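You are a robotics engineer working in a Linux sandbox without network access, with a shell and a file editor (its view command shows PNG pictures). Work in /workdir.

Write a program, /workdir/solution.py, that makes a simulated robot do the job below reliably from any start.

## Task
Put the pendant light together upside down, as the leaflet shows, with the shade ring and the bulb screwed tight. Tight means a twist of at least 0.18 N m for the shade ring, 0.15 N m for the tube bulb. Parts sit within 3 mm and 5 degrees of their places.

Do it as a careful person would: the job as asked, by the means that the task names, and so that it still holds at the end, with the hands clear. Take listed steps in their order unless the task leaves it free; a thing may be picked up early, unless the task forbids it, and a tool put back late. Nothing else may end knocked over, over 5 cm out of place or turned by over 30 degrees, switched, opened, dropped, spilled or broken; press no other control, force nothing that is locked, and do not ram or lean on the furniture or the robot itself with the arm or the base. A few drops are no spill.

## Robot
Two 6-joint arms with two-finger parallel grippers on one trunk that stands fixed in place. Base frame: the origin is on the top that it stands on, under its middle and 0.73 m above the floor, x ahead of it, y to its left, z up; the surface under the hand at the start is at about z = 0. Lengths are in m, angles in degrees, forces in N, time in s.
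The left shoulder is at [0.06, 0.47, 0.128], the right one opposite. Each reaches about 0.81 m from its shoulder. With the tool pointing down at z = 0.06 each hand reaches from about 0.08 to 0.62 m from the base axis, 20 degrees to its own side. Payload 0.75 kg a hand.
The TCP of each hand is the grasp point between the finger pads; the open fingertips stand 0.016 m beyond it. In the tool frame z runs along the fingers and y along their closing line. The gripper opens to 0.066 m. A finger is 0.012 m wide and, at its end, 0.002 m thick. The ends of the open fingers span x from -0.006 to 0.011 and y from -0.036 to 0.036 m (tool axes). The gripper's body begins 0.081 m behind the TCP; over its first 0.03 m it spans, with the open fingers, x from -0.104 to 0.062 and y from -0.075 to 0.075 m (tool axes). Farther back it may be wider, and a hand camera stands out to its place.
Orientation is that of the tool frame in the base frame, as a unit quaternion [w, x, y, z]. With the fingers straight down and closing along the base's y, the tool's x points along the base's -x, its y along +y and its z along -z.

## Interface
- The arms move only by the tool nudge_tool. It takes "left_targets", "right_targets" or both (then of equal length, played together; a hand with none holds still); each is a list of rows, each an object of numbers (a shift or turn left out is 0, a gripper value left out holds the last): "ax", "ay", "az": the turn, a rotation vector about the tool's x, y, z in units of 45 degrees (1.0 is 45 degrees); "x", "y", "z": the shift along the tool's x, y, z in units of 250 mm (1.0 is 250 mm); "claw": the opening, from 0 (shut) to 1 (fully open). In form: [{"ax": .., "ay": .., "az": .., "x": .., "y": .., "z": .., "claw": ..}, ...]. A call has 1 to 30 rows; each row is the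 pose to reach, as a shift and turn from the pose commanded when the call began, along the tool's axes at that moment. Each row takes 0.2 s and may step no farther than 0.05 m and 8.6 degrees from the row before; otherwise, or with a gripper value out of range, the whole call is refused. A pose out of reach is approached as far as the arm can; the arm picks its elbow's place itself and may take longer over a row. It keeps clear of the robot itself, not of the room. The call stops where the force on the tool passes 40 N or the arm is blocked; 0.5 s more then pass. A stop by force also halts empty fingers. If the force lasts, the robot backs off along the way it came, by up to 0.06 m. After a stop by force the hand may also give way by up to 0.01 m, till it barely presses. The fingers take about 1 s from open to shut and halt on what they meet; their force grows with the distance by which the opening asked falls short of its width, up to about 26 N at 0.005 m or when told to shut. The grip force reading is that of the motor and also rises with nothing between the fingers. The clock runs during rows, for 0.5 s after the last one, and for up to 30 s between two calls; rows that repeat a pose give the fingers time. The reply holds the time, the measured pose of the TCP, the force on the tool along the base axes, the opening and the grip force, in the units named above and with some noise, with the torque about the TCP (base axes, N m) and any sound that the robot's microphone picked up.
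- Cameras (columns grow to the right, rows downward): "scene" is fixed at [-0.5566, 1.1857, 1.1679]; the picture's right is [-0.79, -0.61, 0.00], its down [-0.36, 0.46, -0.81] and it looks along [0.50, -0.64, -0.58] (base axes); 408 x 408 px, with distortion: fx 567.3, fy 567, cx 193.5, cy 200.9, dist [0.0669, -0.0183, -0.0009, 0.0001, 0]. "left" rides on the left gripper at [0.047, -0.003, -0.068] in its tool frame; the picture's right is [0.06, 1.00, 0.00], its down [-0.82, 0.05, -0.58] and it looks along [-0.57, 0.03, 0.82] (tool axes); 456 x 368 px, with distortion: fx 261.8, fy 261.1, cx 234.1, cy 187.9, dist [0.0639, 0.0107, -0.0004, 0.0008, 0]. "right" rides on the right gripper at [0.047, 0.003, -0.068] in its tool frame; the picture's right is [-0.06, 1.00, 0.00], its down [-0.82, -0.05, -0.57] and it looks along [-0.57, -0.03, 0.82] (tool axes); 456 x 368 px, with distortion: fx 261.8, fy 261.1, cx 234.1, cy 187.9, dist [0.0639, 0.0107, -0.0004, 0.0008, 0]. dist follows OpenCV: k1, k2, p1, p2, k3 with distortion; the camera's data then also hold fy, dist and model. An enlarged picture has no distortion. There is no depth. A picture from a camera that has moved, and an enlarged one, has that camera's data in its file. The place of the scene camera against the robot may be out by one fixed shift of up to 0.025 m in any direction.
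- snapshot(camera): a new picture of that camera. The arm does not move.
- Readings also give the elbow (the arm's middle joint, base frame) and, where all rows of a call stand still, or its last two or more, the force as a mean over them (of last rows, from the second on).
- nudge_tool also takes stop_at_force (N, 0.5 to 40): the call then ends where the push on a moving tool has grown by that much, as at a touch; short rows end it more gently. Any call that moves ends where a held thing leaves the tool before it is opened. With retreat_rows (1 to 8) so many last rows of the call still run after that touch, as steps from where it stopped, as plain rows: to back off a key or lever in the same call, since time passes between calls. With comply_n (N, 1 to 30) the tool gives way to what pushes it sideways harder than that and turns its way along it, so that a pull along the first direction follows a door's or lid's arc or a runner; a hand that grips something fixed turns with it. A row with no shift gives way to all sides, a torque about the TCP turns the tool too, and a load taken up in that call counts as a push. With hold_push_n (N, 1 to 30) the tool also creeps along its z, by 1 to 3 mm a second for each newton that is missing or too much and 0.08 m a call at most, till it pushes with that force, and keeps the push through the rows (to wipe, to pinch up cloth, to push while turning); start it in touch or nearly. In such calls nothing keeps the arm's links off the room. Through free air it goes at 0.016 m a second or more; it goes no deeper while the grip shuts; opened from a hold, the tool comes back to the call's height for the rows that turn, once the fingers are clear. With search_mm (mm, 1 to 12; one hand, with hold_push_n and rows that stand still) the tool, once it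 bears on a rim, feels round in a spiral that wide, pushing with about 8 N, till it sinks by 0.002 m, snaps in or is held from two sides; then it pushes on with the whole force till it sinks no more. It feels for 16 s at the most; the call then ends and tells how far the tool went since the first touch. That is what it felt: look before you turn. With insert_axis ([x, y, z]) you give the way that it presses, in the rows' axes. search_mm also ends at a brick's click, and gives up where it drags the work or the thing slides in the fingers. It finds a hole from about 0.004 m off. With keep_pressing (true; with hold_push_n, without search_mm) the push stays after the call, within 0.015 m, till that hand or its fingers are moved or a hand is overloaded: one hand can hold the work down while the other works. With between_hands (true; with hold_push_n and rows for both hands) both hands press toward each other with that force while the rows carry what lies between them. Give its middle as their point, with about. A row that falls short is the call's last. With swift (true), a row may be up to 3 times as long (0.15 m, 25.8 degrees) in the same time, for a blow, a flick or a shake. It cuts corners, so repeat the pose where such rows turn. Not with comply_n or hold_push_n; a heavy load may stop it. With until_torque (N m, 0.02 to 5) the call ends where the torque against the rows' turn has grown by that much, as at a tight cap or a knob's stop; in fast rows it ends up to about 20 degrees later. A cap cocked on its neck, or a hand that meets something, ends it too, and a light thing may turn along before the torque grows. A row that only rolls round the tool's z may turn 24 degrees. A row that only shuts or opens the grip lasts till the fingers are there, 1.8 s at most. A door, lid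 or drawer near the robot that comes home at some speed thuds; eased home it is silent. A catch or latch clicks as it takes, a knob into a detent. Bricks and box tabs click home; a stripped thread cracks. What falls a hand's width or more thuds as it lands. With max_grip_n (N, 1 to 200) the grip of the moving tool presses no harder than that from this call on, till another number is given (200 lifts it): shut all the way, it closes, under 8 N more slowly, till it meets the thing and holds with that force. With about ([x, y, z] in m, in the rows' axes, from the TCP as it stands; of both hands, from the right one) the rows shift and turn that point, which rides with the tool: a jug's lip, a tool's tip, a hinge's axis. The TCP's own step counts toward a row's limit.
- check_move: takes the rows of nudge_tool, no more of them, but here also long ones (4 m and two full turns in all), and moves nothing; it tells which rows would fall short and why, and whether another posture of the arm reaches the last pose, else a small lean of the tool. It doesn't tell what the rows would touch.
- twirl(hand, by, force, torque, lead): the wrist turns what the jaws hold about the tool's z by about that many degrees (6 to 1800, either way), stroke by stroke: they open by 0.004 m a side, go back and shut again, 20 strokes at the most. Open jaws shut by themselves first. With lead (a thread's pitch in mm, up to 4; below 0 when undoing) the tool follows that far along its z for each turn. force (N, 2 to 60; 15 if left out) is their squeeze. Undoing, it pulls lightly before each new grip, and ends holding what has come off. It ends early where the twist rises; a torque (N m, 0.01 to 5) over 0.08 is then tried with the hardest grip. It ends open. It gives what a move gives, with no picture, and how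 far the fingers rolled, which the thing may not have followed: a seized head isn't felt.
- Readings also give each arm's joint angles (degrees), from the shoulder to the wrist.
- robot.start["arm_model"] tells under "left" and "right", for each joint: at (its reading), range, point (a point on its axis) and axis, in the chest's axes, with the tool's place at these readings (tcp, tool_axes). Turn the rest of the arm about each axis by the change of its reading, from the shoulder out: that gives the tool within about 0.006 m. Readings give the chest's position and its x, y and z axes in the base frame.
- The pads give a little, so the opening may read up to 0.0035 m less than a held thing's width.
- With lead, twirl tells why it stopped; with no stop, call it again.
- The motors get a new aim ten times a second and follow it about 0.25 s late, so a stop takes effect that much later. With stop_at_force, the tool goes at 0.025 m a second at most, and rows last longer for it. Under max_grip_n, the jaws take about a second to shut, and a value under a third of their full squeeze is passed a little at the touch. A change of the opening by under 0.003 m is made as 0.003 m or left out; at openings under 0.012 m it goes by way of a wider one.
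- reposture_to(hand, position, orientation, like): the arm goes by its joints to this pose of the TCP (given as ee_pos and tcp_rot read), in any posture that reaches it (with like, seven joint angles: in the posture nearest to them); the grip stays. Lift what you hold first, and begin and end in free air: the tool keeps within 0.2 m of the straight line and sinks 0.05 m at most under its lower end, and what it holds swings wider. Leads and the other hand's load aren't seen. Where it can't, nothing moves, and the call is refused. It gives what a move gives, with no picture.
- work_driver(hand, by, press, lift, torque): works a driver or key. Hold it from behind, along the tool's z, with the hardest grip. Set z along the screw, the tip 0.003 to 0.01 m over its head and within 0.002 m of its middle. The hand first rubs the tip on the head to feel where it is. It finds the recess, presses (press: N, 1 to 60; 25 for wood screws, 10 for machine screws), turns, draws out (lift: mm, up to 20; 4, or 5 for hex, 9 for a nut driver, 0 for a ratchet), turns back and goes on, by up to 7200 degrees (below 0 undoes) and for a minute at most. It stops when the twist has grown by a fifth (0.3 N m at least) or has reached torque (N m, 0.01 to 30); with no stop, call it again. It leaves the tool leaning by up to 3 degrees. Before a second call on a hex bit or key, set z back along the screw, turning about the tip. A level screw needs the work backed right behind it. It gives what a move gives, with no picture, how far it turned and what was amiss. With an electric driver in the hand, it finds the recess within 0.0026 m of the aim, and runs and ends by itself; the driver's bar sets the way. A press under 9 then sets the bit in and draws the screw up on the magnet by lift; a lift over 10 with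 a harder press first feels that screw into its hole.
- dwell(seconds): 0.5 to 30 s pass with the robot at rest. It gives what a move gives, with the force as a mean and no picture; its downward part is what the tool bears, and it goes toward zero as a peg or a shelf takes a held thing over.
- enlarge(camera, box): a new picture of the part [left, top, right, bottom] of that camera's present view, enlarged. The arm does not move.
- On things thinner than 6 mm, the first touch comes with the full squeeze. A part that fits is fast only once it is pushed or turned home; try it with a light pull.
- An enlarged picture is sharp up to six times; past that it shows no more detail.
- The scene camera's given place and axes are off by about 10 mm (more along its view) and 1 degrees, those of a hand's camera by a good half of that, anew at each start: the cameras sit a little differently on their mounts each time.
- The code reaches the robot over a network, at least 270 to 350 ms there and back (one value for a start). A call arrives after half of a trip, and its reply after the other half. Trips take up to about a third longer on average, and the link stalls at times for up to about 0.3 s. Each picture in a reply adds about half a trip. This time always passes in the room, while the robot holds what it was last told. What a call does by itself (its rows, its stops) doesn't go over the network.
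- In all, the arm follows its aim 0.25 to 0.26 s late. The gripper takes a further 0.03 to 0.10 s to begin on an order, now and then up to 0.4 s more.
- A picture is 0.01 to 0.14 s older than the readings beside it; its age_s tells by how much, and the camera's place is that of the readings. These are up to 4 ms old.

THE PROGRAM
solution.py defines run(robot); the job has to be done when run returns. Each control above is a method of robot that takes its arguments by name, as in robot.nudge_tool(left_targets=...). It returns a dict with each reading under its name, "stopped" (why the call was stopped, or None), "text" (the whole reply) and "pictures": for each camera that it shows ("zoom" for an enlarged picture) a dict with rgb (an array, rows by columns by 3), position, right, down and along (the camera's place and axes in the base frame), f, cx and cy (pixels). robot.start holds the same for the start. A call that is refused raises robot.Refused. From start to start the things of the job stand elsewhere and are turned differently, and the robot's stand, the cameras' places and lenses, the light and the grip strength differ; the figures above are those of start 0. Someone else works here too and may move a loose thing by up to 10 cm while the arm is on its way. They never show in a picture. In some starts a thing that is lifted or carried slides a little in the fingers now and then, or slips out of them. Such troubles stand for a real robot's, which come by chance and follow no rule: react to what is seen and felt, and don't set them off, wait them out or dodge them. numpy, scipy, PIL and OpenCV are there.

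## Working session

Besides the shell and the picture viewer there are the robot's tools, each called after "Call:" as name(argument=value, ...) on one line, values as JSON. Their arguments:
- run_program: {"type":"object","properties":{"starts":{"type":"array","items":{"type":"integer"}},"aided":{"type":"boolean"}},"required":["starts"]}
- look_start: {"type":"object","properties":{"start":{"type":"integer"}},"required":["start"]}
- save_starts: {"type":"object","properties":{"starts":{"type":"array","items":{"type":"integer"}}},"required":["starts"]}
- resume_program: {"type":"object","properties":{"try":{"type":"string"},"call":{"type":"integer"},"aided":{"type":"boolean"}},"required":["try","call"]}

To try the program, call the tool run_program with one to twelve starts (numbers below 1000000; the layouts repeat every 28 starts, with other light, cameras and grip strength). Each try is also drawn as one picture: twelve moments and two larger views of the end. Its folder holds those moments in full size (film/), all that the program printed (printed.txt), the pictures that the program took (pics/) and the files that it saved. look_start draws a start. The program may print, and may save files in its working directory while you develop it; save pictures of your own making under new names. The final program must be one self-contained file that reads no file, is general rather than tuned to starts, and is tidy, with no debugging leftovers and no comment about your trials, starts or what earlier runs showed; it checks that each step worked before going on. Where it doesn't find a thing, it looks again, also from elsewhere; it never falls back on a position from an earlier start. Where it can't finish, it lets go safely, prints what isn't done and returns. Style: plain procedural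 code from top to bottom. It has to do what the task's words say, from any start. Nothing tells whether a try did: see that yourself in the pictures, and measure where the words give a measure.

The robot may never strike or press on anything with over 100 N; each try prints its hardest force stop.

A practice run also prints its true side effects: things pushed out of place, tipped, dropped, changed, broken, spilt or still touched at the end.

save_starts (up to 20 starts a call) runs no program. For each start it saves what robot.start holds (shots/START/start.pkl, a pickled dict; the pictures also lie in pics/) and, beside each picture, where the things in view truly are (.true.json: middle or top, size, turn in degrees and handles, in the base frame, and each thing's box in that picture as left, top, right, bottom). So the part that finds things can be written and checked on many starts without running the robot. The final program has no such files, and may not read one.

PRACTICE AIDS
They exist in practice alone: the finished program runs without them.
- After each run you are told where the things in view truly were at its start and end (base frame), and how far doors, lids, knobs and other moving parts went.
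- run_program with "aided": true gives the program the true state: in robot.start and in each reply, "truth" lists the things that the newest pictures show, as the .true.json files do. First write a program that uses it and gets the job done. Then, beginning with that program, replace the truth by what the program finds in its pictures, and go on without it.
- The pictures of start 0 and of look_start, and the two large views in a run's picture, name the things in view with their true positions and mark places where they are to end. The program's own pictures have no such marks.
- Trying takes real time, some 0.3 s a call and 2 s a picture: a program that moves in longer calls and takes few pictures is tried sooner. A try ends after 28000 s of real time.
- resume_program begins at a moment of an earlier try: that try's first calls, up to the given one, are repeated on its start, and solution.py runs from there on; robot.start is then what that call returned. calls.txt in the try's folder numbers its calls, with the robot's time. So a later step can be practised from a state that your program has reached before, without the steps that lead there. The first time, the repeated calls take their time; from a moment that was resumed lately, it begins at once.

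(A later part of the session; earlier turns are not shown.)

View /workdir/pics/m.png

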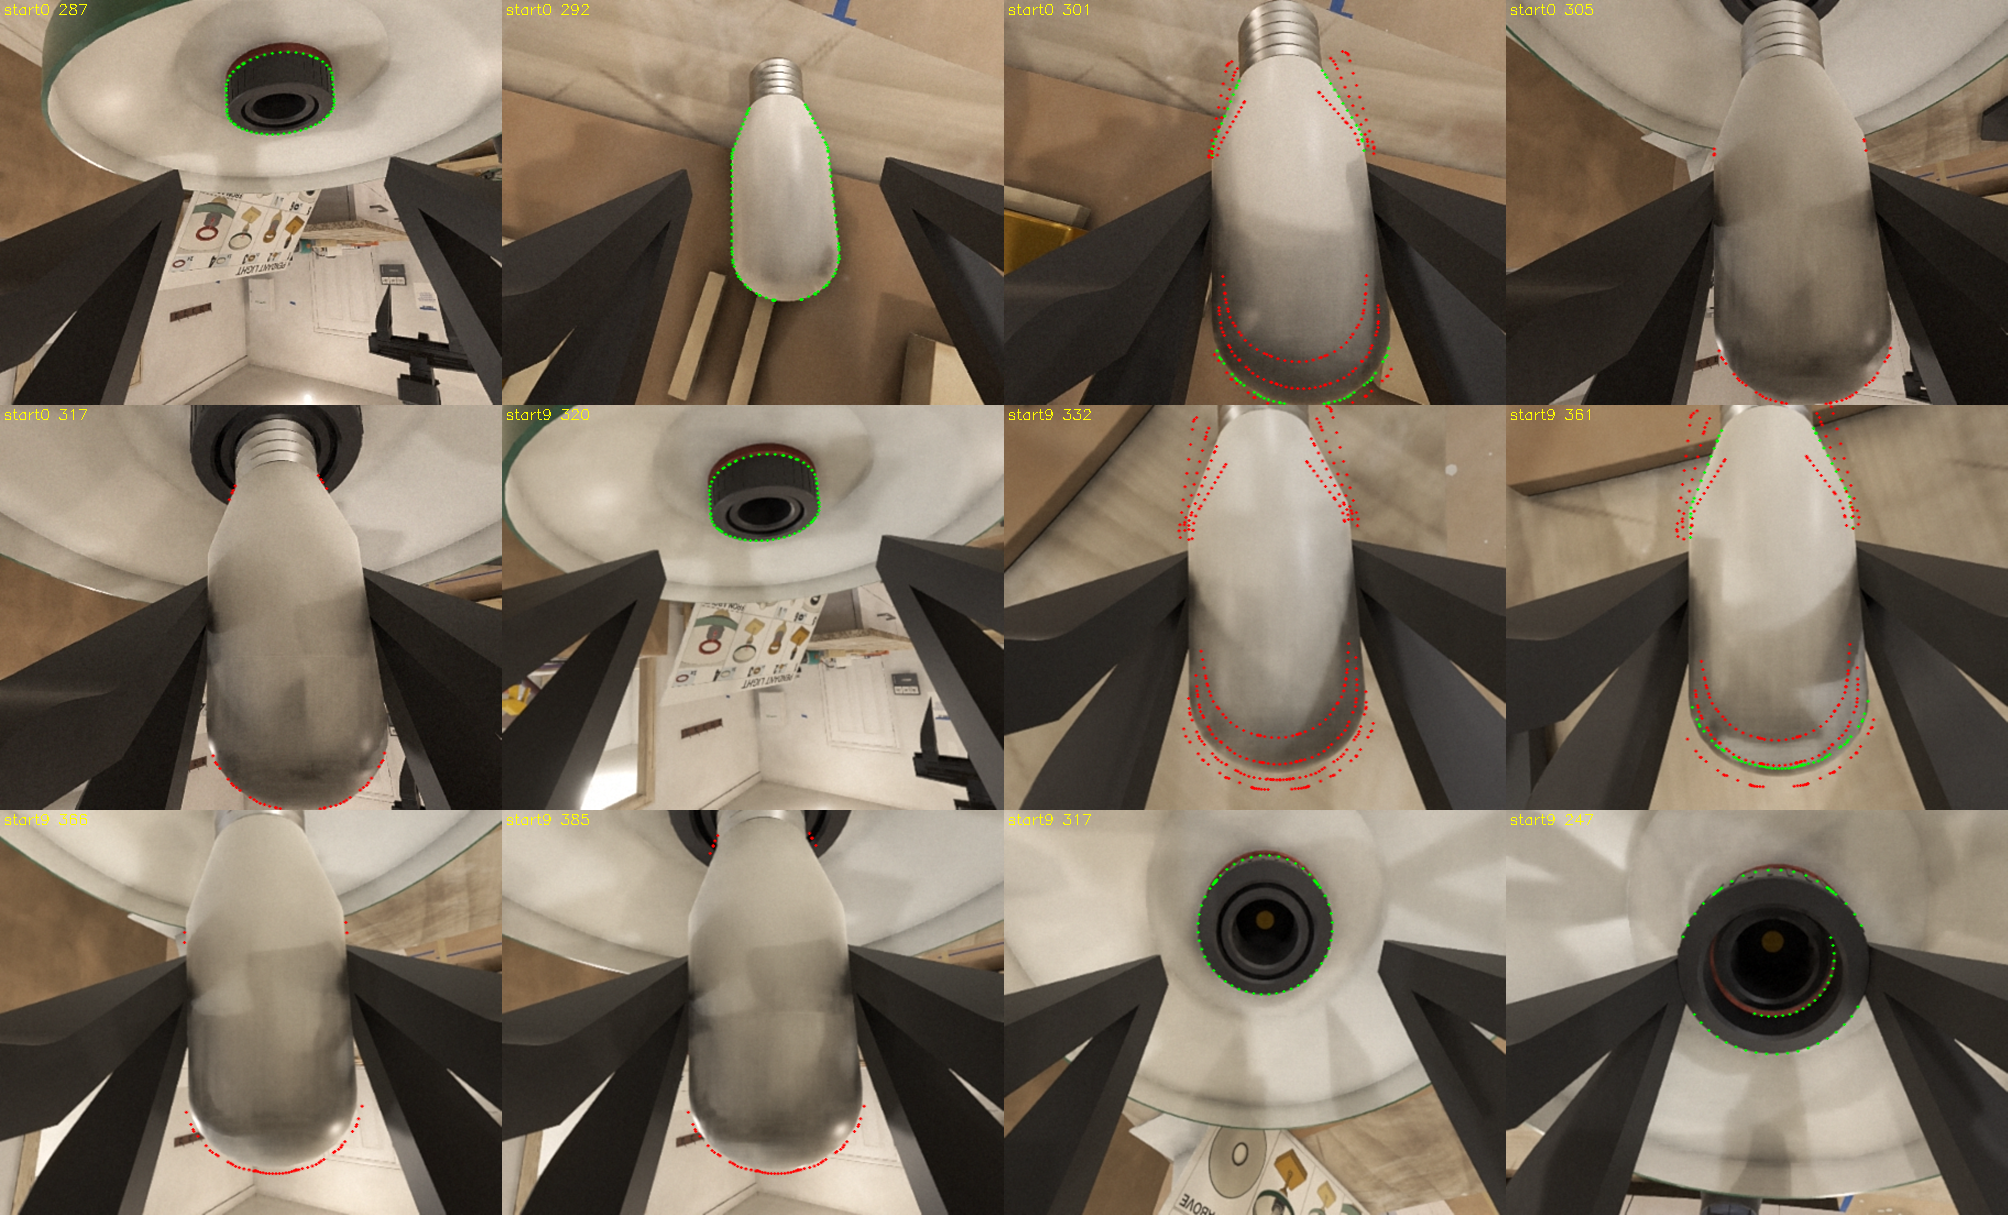

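```bash
cd /workdir && ls src dev && wc -l src/*.py && cat mk.sh && cat src/a_base.py
```

```text
dev:
base.py
calib.pkl
calib.py
camerr.py
ck_bulbheld.pkl
ck_bulbin.pkl
ck_bulbtight.pkl
ck_collar.pkl
ck_ringdone.pkl
ck_ringheld.pkl
ck_ringon.pkl
ck_shade.pkl
ck_tight.pkl
ck_washer.pkl
collect.py
ev.py
exp1.py
exp10.py
exp2.py
exp3.py
exp4.py
exp5.py
exp6.py
exp7.py
exp8.py
exp9.py
fing.py
harness.py
kinfit.py
meas.py
mont.py
motion.py
off.py
plan.py
servo.py
sub.py
t1.py
t2.py
t3.py
t4.py
t5.py
t6.py
vis0.py
world.py

src:
a_base.py
b_vision.py
c_find.py
d_plan.py
e_steps.py
  308 src/a_base.py
  300 src/b_vision.py
  111 src/c_find.py
  193 src/d_plan.py
  451 src/e_steps.py
 1363 total
#!/bin/bash
# mk.sh "<files>" [try call]
cd /workdir
{ cat $1; if [ -n "$2" ]; then echo "_RESUME=('$2',$3)"; else echo "_RESUME=None"; fi; cat dev/harness.py; } > solution.py
python3 -m py_compile solution.py
"""Put the pendant light together: collar, shade, washer, shade ring, bulb.

Lengths are in metres, angles in radians unless a name or call says degrees.
A pose is a 4 x 4 matrix. A part's own frame has z along its axis and its origin
in the middle of its lower end.
"""
import itertools

import cv2
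import numpy as np
from numpy.linalg import inv, norm
from scipy.ndimage import map_coordinates
from scipy.optimize import least_squares
from scipy.spatial.transform import Rotation

# ---------------------------------------------------------------- the kit

BOARD_TOP = 0.012
BOARD_HALF = (0.15, 0.31)
PLATE_TOP = 0.032
PLATE_HALF = 0.0597
SOCKET_TOP = 0.142
SHADE_RADIUS = 0.0945
SHADE_HEIGHT = 0.043
BULB_LENGTH = 0.11
BULB_RADIUS = 0.0215
CAP_LENGTH = 0.026


def ring_profile(outer, inner, height, bevel):
    return [(inner + bevel, 0), (outer - bevel, 0), (outer, bevel), (outer, height - bevel),
            (outer - bevel, height), (inner + bevel, height), (inner, height - bevel),
            (inner, bevel), (inner + bevel, 0)]


# Each round part as the (radius, height) corners of its section.
PROFILE = {
    "body": [(0, 0.110), (0.019, 0.110), (0.019, 0.140), (0.0172, SOCKET_TOP), (0, SOCKET_TOP)],
    "collar": ring_profile(0.0265, 0.0195, 0.012, 0.0009),
    "washer": ring_profile(0.027, 0.0193, 0.004, 0.0002),
    "ring": ring_profile(0.0263, 0.0191, 0.014, 0.0009),
    "shade": [(0.0205, 0), (0.048, 0), (0.095, 0.031), (0.095, SHADE_HEIGHT), (0.0935, SHADE_HEIGHT),
              (0.0935, 0.0315), (0.047, 0.0025), (0.0205, 0.0025), (0.0205, 0)],
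    "bulb": [(0, 0), (0.005, 0), (0.013, 0.007), (0.013, CAP_LENGTH), (0.0145, CAP_LENGTH),
             (BULB_RADIUS, 0.047), (BULB_RADIUS, 0.09), (0.0211, 0.0945), (0.019, 0.0998),
             (0.0154, 0.1041), (0.0108, 0.1072), (0.0056, 0.1091), (0, BULB_LENGTH)],
}
STEM = [(0.012, PLATE_TOP), (0.012, 0.075), (0.024, 0.09), (0.024, 0.112), (0, 0.112)]
PROFILE["foot"] = [(0.08, PLATE_TOP), *STEM]
HEIGHT = {name: max(z for _, z in corners) for name, corners in PROFILE.items()}
RADIUS = {name: max(r for r, _ in corners) for name, corners in PROFILE.items()}
COLOUR = {"body": "black", "foot": "gold", "collar": "gold", "shade": "white", "washer": "red", "ring": "black",
          "bulb": "white"}
# Height of each part's lower end when it is home.
SEAT = {"collar": 0.112, "shade": 0.124, "washer": 0.127, "ring": 0.131, "bulb": 0.121}

# ---------------------------------------------------------------- the robot

HANDS = ("right", "left")
JOINTS = [0, 1, 3, 4, 5, 6]     # of the seven readings, those that move
FINGERTIP = 0.016               # beyond the TCP
FULL_OPENING = 0.066
PLAY = np.radians([0.3, 0.6, 0.3, 0.12, 0.2, 0.3])      # how far friction holds each joint back
SAG = np.radians([0, -0.8, -0.5, 0, 0, 0])              # first guess of what gravity adds
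# Likely size of an arm's reading errors: six joint offsets, then the camera's shift and turn.
ERROR_SIZE = np.r_[np.radians([1.2, 0.8, 0.8, 2.5, 2.5, 2.5]), [0.006] * 3, np.radians([0.7] * 3)]

link = {}           # the robot and its newest readings
arms = {}           # per hand: joint model, reading errors, commanded joints
places = {}         # pose of each thing as last seen
sightings = []      # measurements that the calibration rests on
fitted = []         # parts that are on the body


# ---------------------------------------------------------------- poses

def frame(turn=np.eye(3), place=(0, 0, 0)):
    pose = np.eye(4)
    pose[:3, :3] = turn
    pose[:3, 3] = place
    return pose


def rotation(vector):
    return cv2.Rodrigues(np.asarray(vector, float))[0]


def rotation_vector(turn):
    return Rotation.from_matrix(turn).as_rotvec()


def motion(six):
    return frame(rotation(six[3:6]), six[:3])


def difference(first, second):
    """Shift and turn from one pose to another, along the first one's axes."""
    change = inv(first) @ second
    return np.r_[change[:3, 3], rotation_vector(change[:3, :3])]


def carry(pose, points):
    return np.asarray(points) @ pose[:3, :3].T + pose[:3, 3]


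def shifted(pose, shift):
    return frame(pose[:3, :3], pose[:3, 3] + shift)


def spin(degrees):
    return frame(rotation([0, 0, np.radians(degrees)]))


def downward(yaw, lean=0):
    """Tool pointing down, its camera looking along yaw; lean turns it about the closing line."""
    return spin(yaw)[:3, :3] @ np.diag([-1.0, 1, -1]) @ rotation([0, np.radians(lean), 0])


def tilt(pose):
    """Degrees between a pose's z axis and the vertical."""
    return np.degrees(np.arccos(min(1, abs(pose[2, 2]))))


def middle(name, pose):
    return carry(pose, [0, 0, HEIGHT[name] / 2])


def unit(vectors):
    return vectors / (norm(vectors, axis=-1, keepdims=True) + 1e-12)


# ---------------------------------------------------------------- arm model

def call(control, **arguments):
    try:
        reply = getattr(link["robot"], control)(**arguments)
    except link["robot"].Refused as refusal:
        raise RuntimeError(f"the robot refused: {refusal}") from None
    if "left_ee_pos" in reply:
        link["now"] = reply
    return reply


def reading(hand, name):
    return link["now"][f"{hand}_{name}"]


def forward(hand, angles):
    """The tool's pose at these joint angles, and its Jacobian."""
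    arm, pose, axes, points = arms[hand], np.eye(4), [], []
    for axis, point, angle in zip(arm["axis"], arm["point"], angles - arm["at"]):
        axes.append(pose[:3, :3] @ axis)
        points.append(carry(pose, point))
        turn = rotation(axis * angle)
        pose = pose @ frame(turn, point - turn @ point)
    pose = pose @ arm["tool"]
    return pose, np.c_[np.cross(axes, pose[:3, 3] - points), axes].T


def inverse(hand, target, angles):
    """Joint angles for a pose, sought from the given ones, and whether they reach it."""
    for _ in range(40):
        pose, jacobian = forward(hand, angles)
        miss = np.r_[target[:3, 3] - pose[:3, 3], rotation_vector(target[:3, :3] @ pose[:3, :3].T)]
        if norm(miss) < 2e-5:
            break
        change = jacobian.T @ np.linalg.solve(jacobian @ jacobian.T + 1e-5 * np.eye(6), miss)
        angles = angles + change * min(1, 0.4 / abs(change).max())
    return angles, norm(miss) < 1e-3


def read_pose(hand):
    w, x, y, z = reading(hand, "tcp_rot")
    return frame(Rotation.from_quat([x, y, z, w]).as_matrix(), reading(hand, "ee_pos"))


def read_joints(hand, pose=None):
    """The joint readings, made finer by the pose reading."""
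    coarse = np.radians(reading(hand, "joint angles"))[JOINTS]
    return inverse(hand, read_pose(hand) if pose is None else pose, coarse)[0]


def tool_pose(hand):
    """Where the tool truly is."""
    return forward(hand, read_joints(hand) + arms[hand]["error"][:6])[0]


def wrist_offset(hand, pose):
    """From the shoulder to the wrist, with the tool at this pose."""
    return pose[:3, 3] - arms[hand]["hand length"] * pose[:3, 2] - arms[hand]["point"][1]


def posture(hand, target):
    """Joint readings at which the tool truly has this pose; None if that is not well in reach."""
    arm, wrist = arms[hand], wrist_offset(hand, target)
    if norm(wrist) > arm["reach"]:
        return None
    angles = np.array([np.arctan2(wrist[1], wrist[0]), 0.2, 1.4, 0, 1.2, 0])
    turn = forward(hand, angles)[0][:3, :3]
    turn = rotation(np.cross(turn[:, 2], target[:3, 2])) @ turn
    angles[5] = rotation_vector(turn.T @ target[:3, :3])[2]
    angles, reached = inverse(hand, target, angles)
    angles = (angles - arm["error"][:6] + np.pi) % (2 * np.pi) - np.pi
    low, high = arm["range"].T
    inside = np.all((angles > low + 0.08) & (angles < high - 0.08))
    return angles if reached and inside and angles[4] > 0.25 else None


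def picture_pose(picture):
    axes = np.c_[picture["right"], picture["down"], picture["along"]]
    return frame(Rotation.from_matrix(axes).as_matrix(), picture["position"])


def set_up(robot):
    for store in (link, arms, places, sightings, fitted):
        store.clear()
    link.update(robot=robot, now=robot.start)
    chest = np.array(robot.start["chest position"])
    for hand in HANDS:
        model = robot.start["arm_model"][hand]
        point = np.array(model["point"])[JOINTS] + chest
        tool = frame(Rotation.from_matrix(np.array(model["tool_axes"]).T).as_matrix(), model["tcp"] + chest)
        arms[hand] = {
            "axis": unit(np.array(model["axis"])[JOINTS]), "point": point, "tool": tool,
            "at": np.radians(model["at"])[JOINTS], "range": np.radians(model["range"])[JOINTS],
            "hand length": norm(tool[:3, 3] - point[4]),
            "reach": 0.99 * (norm(point[2] - point[1]) + norm(point[4] - point[2])),
            "mount": inv(read_pose(hand)) @ picture_pose(robot.start["pictures"][hand]),
            "error": np.zeros(12), "sag": SAG.copy(), "holds": None, "parked": False,
        }
        arms[hand]["aim"] = read_joints(hand)


# ---------------------------------------------------------------- moving

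def play(hand, path, opening=None, **options):
    """Send commanded poses as rows. True if the torque asked for ended them; any other stop raises."""
    arm = arms[hand]
    for first in range(0, len(path), 28):
        start, rows = forward(hand, arm["aim"])[0], []
        for pose in path[first:first + 28]:
            step = difference(start, pose) / np.r_[[0.25] * 3, [np.pi / 4] * 3]
            rows.append(dict(zip(("x", "y", "z", "ax", "ay", "az"), map(float, step))))
            arm["aim"] = inverse(hand, pose, arm["aim"])[0]
        if opening is not None:
            rows[0]["claw"] = opening / FULL_OPENING
        stopped = call("nudge_tool", **{hand + "_targets": rows}, **options)["stopped"]
        if stopped:
            arm["aim"] = read_joints(hand) + arm["sag"] / 2
            if "torque grew" in stopped:
                return True
            raise RuntimeError(stopped)
    return False


def straight(hand, aim, stride):
    """Commanded poses from the present aim to a new one; the TCP, or the part held, goes straight."""
    begin, holds = arms[hand]["aim"], arms[hand]["holds"]
    load = middle(holds[0], inv(holds[1])) if holds else np.zeros(3)
    start, end = carry(forward(hand, begin)[0], load), carry(forward(hand, aim)[0], load)
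    count = int(norm(end - start) / stride) + 1
    while True:
        path = [frame(forward(hand, begin + (aim - begin) * part)[0][:3, :3], start + (end - start) * part)
                @ frame(place=-load) for part in np.linspace(0, 1, count + 1)]
        turn = np.degrees(max(norm(difference(a, b)[3:]) for a, b in zip(path, path[1:])))
        if turn <= 8:
            return path[1:]
        count = max(count + 1, int(count * turn / 8))


def move(hand, target, opening=None, stride=0.03):
    """Go straight to a true pose, aiming past it by what friction and gravity will take off."""
    arm, goal, before = arms[hand], posture(hand, target), read_joints(hand)
    if goal is None:
        raise RuntimeError(f"the {hand} hand can't reach the place")
    way = np.sign(goal - before) * (abs(goal - before) > np.radians([0.08, 0.15, 0.15, 0.15, 0.15, 0.3]))
    aim = np.where(way != 0, goal + arm["sag"] + PLAY * way, arm["aim"])
    play(hand, straight(hand, aim, stride), opening)
    after = read_joints(hand)
    went = (after - before) * way > np.radians([0.08, 0.25, 0.3, 0.2, 0.35, 0.3])
    trust = np.where(abs(goal - before) > 0.02, 1, 0.6)
    arm["sag"] += went * trust * (aim - after - PLAY * way - arm["sag"])


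def trim(hand, place, point=np.zeros(3), tolerance=0.0006):
    """Bring a point that rides with the tool over a place, by small turns of the wrist."""
    arm = arms[hand]
    for _ in range(7):
        angles = read_joints(hand)
        pose, jacobian = forward(hand, angles + arm["error"][:6])
        lever = pose[:3, :3] @ point
        miss = (place - pose[:3, 3] - lever)[:2]
        if norm(miss) < tolerance:
            return
        effect = (jacobian[:3] + np.cross(jacobian[3:].T, lever).T)[:2]
        used = [3, 4] if norm(miss) < 0.004 and abs(np.linalg.det(effect[:, 3:5])) > 0.015 else None
        if used is None:
            change = np.linalg.lstsq(jacobian, np.r_[miss, 0, 0, 0, 0], rcond=1e-2)[0]
        else:
            change = np.zeros(6)
            change[used] = np.linalg.solve(effect[:, used], miss)
        change[abs(change) * norm(effect, axis=0) < 0.00035] = 0
        turning_back = (arm["aim"] - angles - arm["sag"]) * change < 0
        play(hand, straight(hand, arm["aim"] + change + turning_back * np.sign(change) * PLAY / 2, 0.01))


def set_claw(hand, opening):
    play(hand, [forward(hand, arms[hand]["aim"])[0]], opening)
```

```bash
cd /workdir && cat src/b_vision.py
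```

```text
# ---------------------------------------------------------------- pictures

def sigmoid(x):
    return 1 / (1 + np.exp(-x))


def colour_maps(rgb):
    """For each colour of the kit, how well each pixel matches it."""
    smooth = cv2.GaussianBlur(rgb.astype(np.float32), (0, 0), 0.6)
    logs = np.log(smooth + 12)
    red, yellow, light = logs[..., 0] - logs[..., 1], logs[..., 1] - logs[..., 2], logs.mean(2)
    lively = light + 1.5 * np.maximum(red + yellow, -0.1)
    return {
        "rgb": smooth,
        "gold": sigmoid((yellow - 0.55) * 8) * sigmoid((0.6 - red) * 10),
        "red": sigmoid((red - 0.52) * 10) * sigmoid((0.6 - yellow) * 8),
        "black": sigmoid((np.percentile(lively[:200], 65) - 0.75 - lively) * 5),
        "white": 0.8 * (light - 2 * abs(red) - 2 * np.maximum(yellow, -0.05)),
    }


def project(view, points):
    """Pixels of points given in the camera's frame."""
    depth = np.maximum(points[:, 2], 1e-3)
    x, y = np.clip(points[:, 0] / depth, -3, 3), np.clip(points[:, 1] / depth, -3, 3)
    k1, k2, p1, p2, _ = view["dist"]
    r2 = np.minimum(x * x + y * y, 2)
    scale = 1 + k1 * r2 + k2 * r2 * r2
    return np.c_[view["f"] * (x * scale + 2 * p1 * x * y + p2 * (r2 + 2 * x * x)) + view["cx"],
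                 view["fy"] * (y * scale + 2 * p2 * x * y + p1 * (r2 + 2 * y * y)) + view["cy"]]


def sample(image, pixels, outside=0.0):
    return map_coordinates(image, [pixels[..., 1], pixels[..., 0]], order=1, cval=outside)


def mount(hand, error=None):
    """The camera's true pose in the tool's frame."""
    error = arms[hand]["error"] if error is None else error
    return arms[hand]["mount"] @ motion(error[6:])


def camera_pose(view, error=None):
    error = arms[view["hand"]]["error"] if error is None else error
    return forward(view["hand"], view["joints"] + error[:6])[0] @ mount(view["hand"], error)


def finger_corners(opening, side, back):
    """The corners of a finger's section, this far back from its tip."""
    inner, outer = opening / 2, opening / 2 + 0.002 + min(0.47 * back, 0.025)
    return [(x, side * y, FINGERTIP - back)
            for x in (0.009 + 0.19 * back, -0.002 - 0.2 * back) for y in (inner, outer)]


def look(hand):
    """Take a picture with a hand's camera and mark what its own fingers hide."""
    view = dict(call("snapshot", camera=hand)["pictures"][hand], hand=hand, opening=reading(hand, "grip_width"))
    view["joints"] = read_joints(hand, picture_pose(view) @ inv(arms[hand]["mount"]))
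    view["maps"] = colour_maps(view["rgb"])
    fingers = np.zeros(view["rgb"].shape[:2], np.uint8)
    for side in (-1, 1):
        corners = sum((finger_corners(view["opening"], side, back) for back in np.arange(0, 0.075, 0.01)), [])
        pixels = project(view, carry(inv(mount(hand)), corners))
        cv2.fillConvexPoly(fingers, cv2.convexHull(pixels.astype(np.int32)), 1)
    view["free"] = 1.0 - cv2.dilate(fingers, np.ones((9, 9), np.uint8))
    return view


# ---------------------------------------------------------------- edges of the parts

def first_hit(profile, eye, rays):
    """How far along each ray (in ray lengths) it meets a round part; inf if it doesn't."""
    corners = np.array(profile)
    (r0, z0), (dr, dz) = corners[:-1].T, np.diff(corners, axis=0).T
    flat = abs(dz) < 1e-6
    with np.errstate(all="ignore"):
        start, growth = r0 + dr / dz * (eye[2] - z0), dr / dz * rays[:, 2:]
        a = (rays[:, :2] ** 2).sum(1)[:, None] - growth ** 2
        b = (rays[:, :2] @ eye[:2])[:, None] - start * growth
        root = np.sqrt(b * b - a * (eye[:2] @ eye[:2] - start ** 2))
        far = np.where(flat, (z0 - eye[2]) / rays[:, 2:], np.stack([(root - b) / a, (-root - b) / a]))
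        radius = np.hypot(eye[0] + far * rays[:, :1], eye[1] + far * rays[:, 1:2])
        part = np.where(flat, (radius - r0) / dr, (eye[2] + far * rays[:, 2:] - z0) / dz)
    return np.where((part >= 0) & (part <= 1) & (far > 0), far, np.inf).min((0, 2))


def circle(radius, height, count):
    """Points of a level circle and its direction there."""
    angle = np.arange(count) * 2 * np.pi / count
    cos, sin = np.cos(angle), np.sin(angle)
    return np.c_[radius * cos, radius * sin, np.full(count, height)], np.c_[-sin, cos, 0 * sin]


def outline(profile, eye):
    """Points on a round part's outline as seen from the eye, with outward normals."""
    pieces = []
    for (r0, z0), (r1, z1) in zip(profile, profile[1:]):
        if r0 > 0:
            pieces.append(circle(r0, z0, 48))
        if abs(z1 - z0) > 0.001:
            slope = (r1 - r0) / (z1 - z0)
            cos = (r0 + slope * (eye[2] - z0)) / max(np.hypot(*eye[:2]), 1e-6)
            if abs(cos) < 1:
                count = int(abs(z1 - z0) / 0.003) + 1
                heights = z0 + (z1 - z0) * (np.arange(count) + 0.5) / count
                radii = r0 + slope * (heights - z0)
                for angle in np.arctan2(eye[1], eye[0]) + np.array([1, -1]) * np.arccos(cos):
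                    out = np.array([np.cos(angle), np.sin(angle)])
                    pieces.append((np.c_[radii[:, None] * out, heights], np.tile([*slope * out, 1], (count, 1))))
    points, along = map(np.vstack, zip(*pieces))
    normals = unit(np.cross(along, points - eye))
    ahead, behind = (np.isfinite(first_hit(profile, eye, points + gap * normals - eye)) for gap in (1e-4, -1e-4))
    normals[ahead] *= -1
    return points[ahead != behind], normals[ahead != behind]


def facing(points, along, eye, outward):
    """Edge points with their normals across the line of sight, on the outward side."""
    normals = unit(np.cross(along, points - eye))
    return points, normals * np.sign((normals * outward).sum(-1))[:, None]


def body_edges(eye):
    points, normals = outline(PROFILE["body"], eye)
    upper = points[:, 2] > 0.113
    edges = [(points[upper], normals[upper], "black")]
    for out in np.array([(1, 0, 0), (0, 1, 0), (-1, 0, 0), (0, -1, 0)]):
        if eye @ out < PLATE_HALF:
            along = np.cross([0, 0, 1], out)
            points = PLATE_HALF * (out + np.linspace(-0.9, 0.9, 14)[:, None] * along) + [0, 0, PLATE_TOP]
            stem = [(0, PLATE_TOP), (0.012, PLATE_TOP), (0.028, 0.09), (0.028, 0.145), (0, 0.145)]
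            points = points[first_hit(stem, eye, points - eye) > 1]
            edges.append((*facing(points, along, eye, out), "gold"))
    return edges


def shade_edges(eye):
    edges = []
    for radius, height, count, side in ((0.0935, SHADE_HEIGHT, 96, 1), (0.0205, 0.0025, 40, -1)):
        points, along = circle(radius, height, count)
        seen = first_hit(PROFILE["shade"], eye, points - eye) > 0.97
        edges.append((*facing(points[seen], along[seen], eye, side * points[seen] * [1, 1, 0]), "white"))
    return edges


def finger_edges(eye, opening):
    """The upper, end and inner edge of both fingers."""
    edges = []
    for side in (-1, 1):
        upper = np.array([0.009, side * opening / 2, FINGERTIP])
        lower = np.array([-0.0017, side * opening / 2, FINGERTIP])
        for start, along, outward in ((upper, np.array([0.18, side * 0.47, -1]) * 0.025, (1, 0, 0)),
                                      (upper, lower - upper, (0, -side, 0)),
                                      (lower, np.array([-0.16, 0, -1]) * 0.03, (0, -side, 0))):
            points = start + np.linspace(0.12, 0.88, 14)[:, None] * along
            edges.append((*facing(points, along, eye, np.array(outward)), "black"))
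    return edges


def visible_edges(view, name, pose, blockers):
    """Edges of a thing at a pose (camera frame) that no blocker hides or backs with the same colour."""
    eye = inv(pose)[:3, 3]
    if name == "fingers":
        return finger_edges(eye, view["opening"])
    if name == "body":
        edges = body_edges(eye)
    elif name == "shade":
        edges = shade_edges(eye)
    else:
        points, normals = outline(PROFILE[name], eye)
        clear = points[:, 2] >= (CAP_LENGTH if name == "bulb" else 0)
        edges = [(points[clear], normals[clear], COLOUR[name])]
    visible = []
    for points, normals, colour in edges:
        seen = sample(view["free"], project(view, carry(pose, points))) > 0.9
        for gap in (-0.0012, 0.0012) if blockers else ():
            hits = []
            for other, other_pose in blockers:
                there = inv(other_pose) @ pose
                source = carry(there, eye)
                hits.append(first_hit(PROFILE[other], source, carry(there, points + gap * normals) - source))
            alike = np.array([COLOUR[other] == colour for other, _ in blockers])[np.argmin(hits, 0)]
            seen &= np.min(hits, 0) > np.where(alike & (gap > 0), 100, 0.98)
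        visible.append((points[seen], normals[seen], colour))
    return visible


def find_edges(view, colour, points, normals, span):
    """Along each normal (camera frame), the pixel where the colour ends, and how clearly."""
    pixels = project(view, points)
    across = unit(project(view, points + 1e-4 * normals) - pixels)
    steps = np.arange(-span - 2, span + 2.01, 0.5)
    line = pixels[:, None] + steps[:, None] * across[:, None]
    match = sample(view["maps"][colour], line, np.nan)
    fall, steps, rows = np.nan_to_num(match[:, :-6] - match[:, 6:]), steps[3:-3], np.arange(len(points))
    best = np.argmax(fall * (1 - 0.3 * (steps / (span + 1)) ** 2), 1)
    strength = fall[rows, best]
    rgb = np.stack([sample(view["maps"]["rgb"][..., channel], line) for channel in range(3)], -1)
    change = norm(rgb[:, 2:-4] - rgb[:, 4:-2], axis=2)
    best = np.argmax(np.where(abs(np.arange(len(steps)) - best[:, None]) <= 3, change, -1), 1)
    best = np.clip(best, 1, len(steps) - 2)
    before, peak, after = (change[rows, best + k] for k in (-1, 0, 1))
    offset = steps[best] + 0.5 * np.clip(0.5 * (before - after) / np.minimum(before - 2 * peak + after, -1e-6), -1, 1)
    return pixels + offset[:, None] * across, across, np.clip(strength / 0.3, 0, 1) * (strength > 0.1)


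def fit(view, name, guess, doubt, span, blockers=()):
    """Fit a thing's edges to a picture from a guessed pose (camera frame).

    doubt is the likely error of the guess along the thing's own axes, span how far (m) to seek.
    Gives the pose, the weight matrix of that measurement, and the count and share of edges that agree.
    """
    # The seventh unknown is how far (pixels) blur and shadow move all edges outward.
    change, prior = np.zeros(7), np.diag(1 / np.square([*doubt, 0.3]))
    reach = np.clip(view["f"] * span / norm(carry(guess, [0, 0, HEIGHT.get(name, 0)])), 3, 30)
    for pixel_span in np.geomspace(reach, 2, 5):
        pose, found = guess @ motion(change), []
        for points, normals, colour in visible_edges(view, name, pose, blockers):
            if len(points):
                found.append((points, *find_edges(view, colour, carry(pose, points),
                                                  normals @ pose[:3, :3].T, pixel_span)))
        if not found:
            return {"pose": guess, "count": 0, "share": 0}
        points, pixels, across, clear = map(np.concatenate, zip(*found))
        for _ in range(5):
            misses = [((project(view, carry(guess @ motion(change + nudge), points)) - pixels) * across).sum(1)
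                      for nudge in 1e-5 * np.eye(7, k=-1)]
            miss = misses[0] + change[6]
            slope = np.c_[(np.array(misses[1:]) - misses[0]).T / 1e-5, np.ones(len(miss))]
            weight = clear / (1 + (miss / (pixel_span / 3.5)) ** 2) / (pixel_span / 2) ** 2
            weights = slope.T @ (slope * weight[:, None])
            change -= np.linalg.solve(weights + prior, slope.T @ (weight * miss) + prior @ change)
    agree = (abs(miss) < 1.2) & (clear > 0.4)
    weights = weights[:6, :6] - np.outer(weights[6, :6], weights[6, :6]) / (weights[6, 6] + prior[6, 6])
    return {"pose": guess @ motion(change), "weights": weights, "count": agree.sum(), "share": agree.mean()}


def doubt(sideways, upward, tilt_degrees, spin_degrees=0.01):
    return np.r_[sideways, sideways, upward, np.radians([tilt_degrees, tilt_degrees, spin_degrees])]


# ---------------------------------------------------------------- calibration

def note(view, name, result):
    """Keep a measurement of the fingers or of a thing at rest for the calibration."""
    floor = doubt(0.0002, 0.0003, 0.15, 0.15) if name == "fingers" else doubt(0.0006, 0.0006, 0.2, 0.2)
    spread = inv(result["weights"] + 1e-3 * np.eye(6)) + np.diag(floor ** 2)
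    sightings.append({"hand": view["hand"], "joints": view["joints"], "name": name, "pose": result["pose"],
                      "scale": np.linalg.cholesky(inv(spread)).T})


def calibrate():
    """Find the joint offsets and camera places that best explain all sightings."""
    names = sorted({seen["name"] for seen in sightings} - {"fingers"})

    def unpack(values):
        errors = dict(zip(HANDS, values[:24].reshape(2, 12) * ERROR_SIZE))
        slides = values[24:].reshape(-1, 3) * [0.02, 0.02, 0.2]
        return errors, {name: shifted(places[name], [x, y, 0]) @ spin(np.degrees(turn))
                        for name, (x, y, turn) in zip(names, slides)}

    def misfit(values):
        errors, poses = unpack(values)
        parts = [values]
        for seen in sightings:
            error = errors[seen["hand"]]
            if seen["name"] == "fingers":
                expected = inv(mount(seen["hand"], error))
            else:
                expected = inv(camera_pose(seen, error)) @ poses[seen["name"]]
            miss = seen["scale"] @ difference(seen["pose"], expected)
            parts.append(miss / (1 + miss @ miss / 25) ** 0.35)
        return np.concatenate(parts)

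    start = np.r_[np.concatenate([arms[hand]["error"] / ERROR_SIZE for hand in HANDS]), np.zeros(3 * len(names))]
    errors, poses = unpack(least_squares(misfit, start, ftol=1e-4, max_nfev=25).x)
    places.update(poses)
    for hand in HANDS:
        arms[hand]["error"] = errors[hand]


def sight_fingers(view):
    """Measure where the camera sits, from the edges of the fingers in its picture."""
    guess = inv(mount(view["hand"]))
    edges = finger_edges(inv(guess)[:3, 3], view["opening"])
    points, normals = (np.vstack([edge[k] for edge in edges]) for k in (0, 1))

    def contrast(pose):
        inside, outside = (sample(view["maps"]["black"], project(view, carry(pose, points + gap * normals)))
                           for gap in (-0.0012, 0.0012))
        return (inside - outside).sum()

    steps = np.arange(-0.015, 0.0151, 0.0015)
    guess = max((shifted(guess, shift) for shift in itertools.product(steps, steps, steps[::2])), key=contrast)
    result = fit(view, "fingers", guess, doubt(0.004, 0.004, 1, 1), 0.003)
    if result["share"] > 0.5:
        note(view, "fingers", result)
    return result["share"] > 0.5
```

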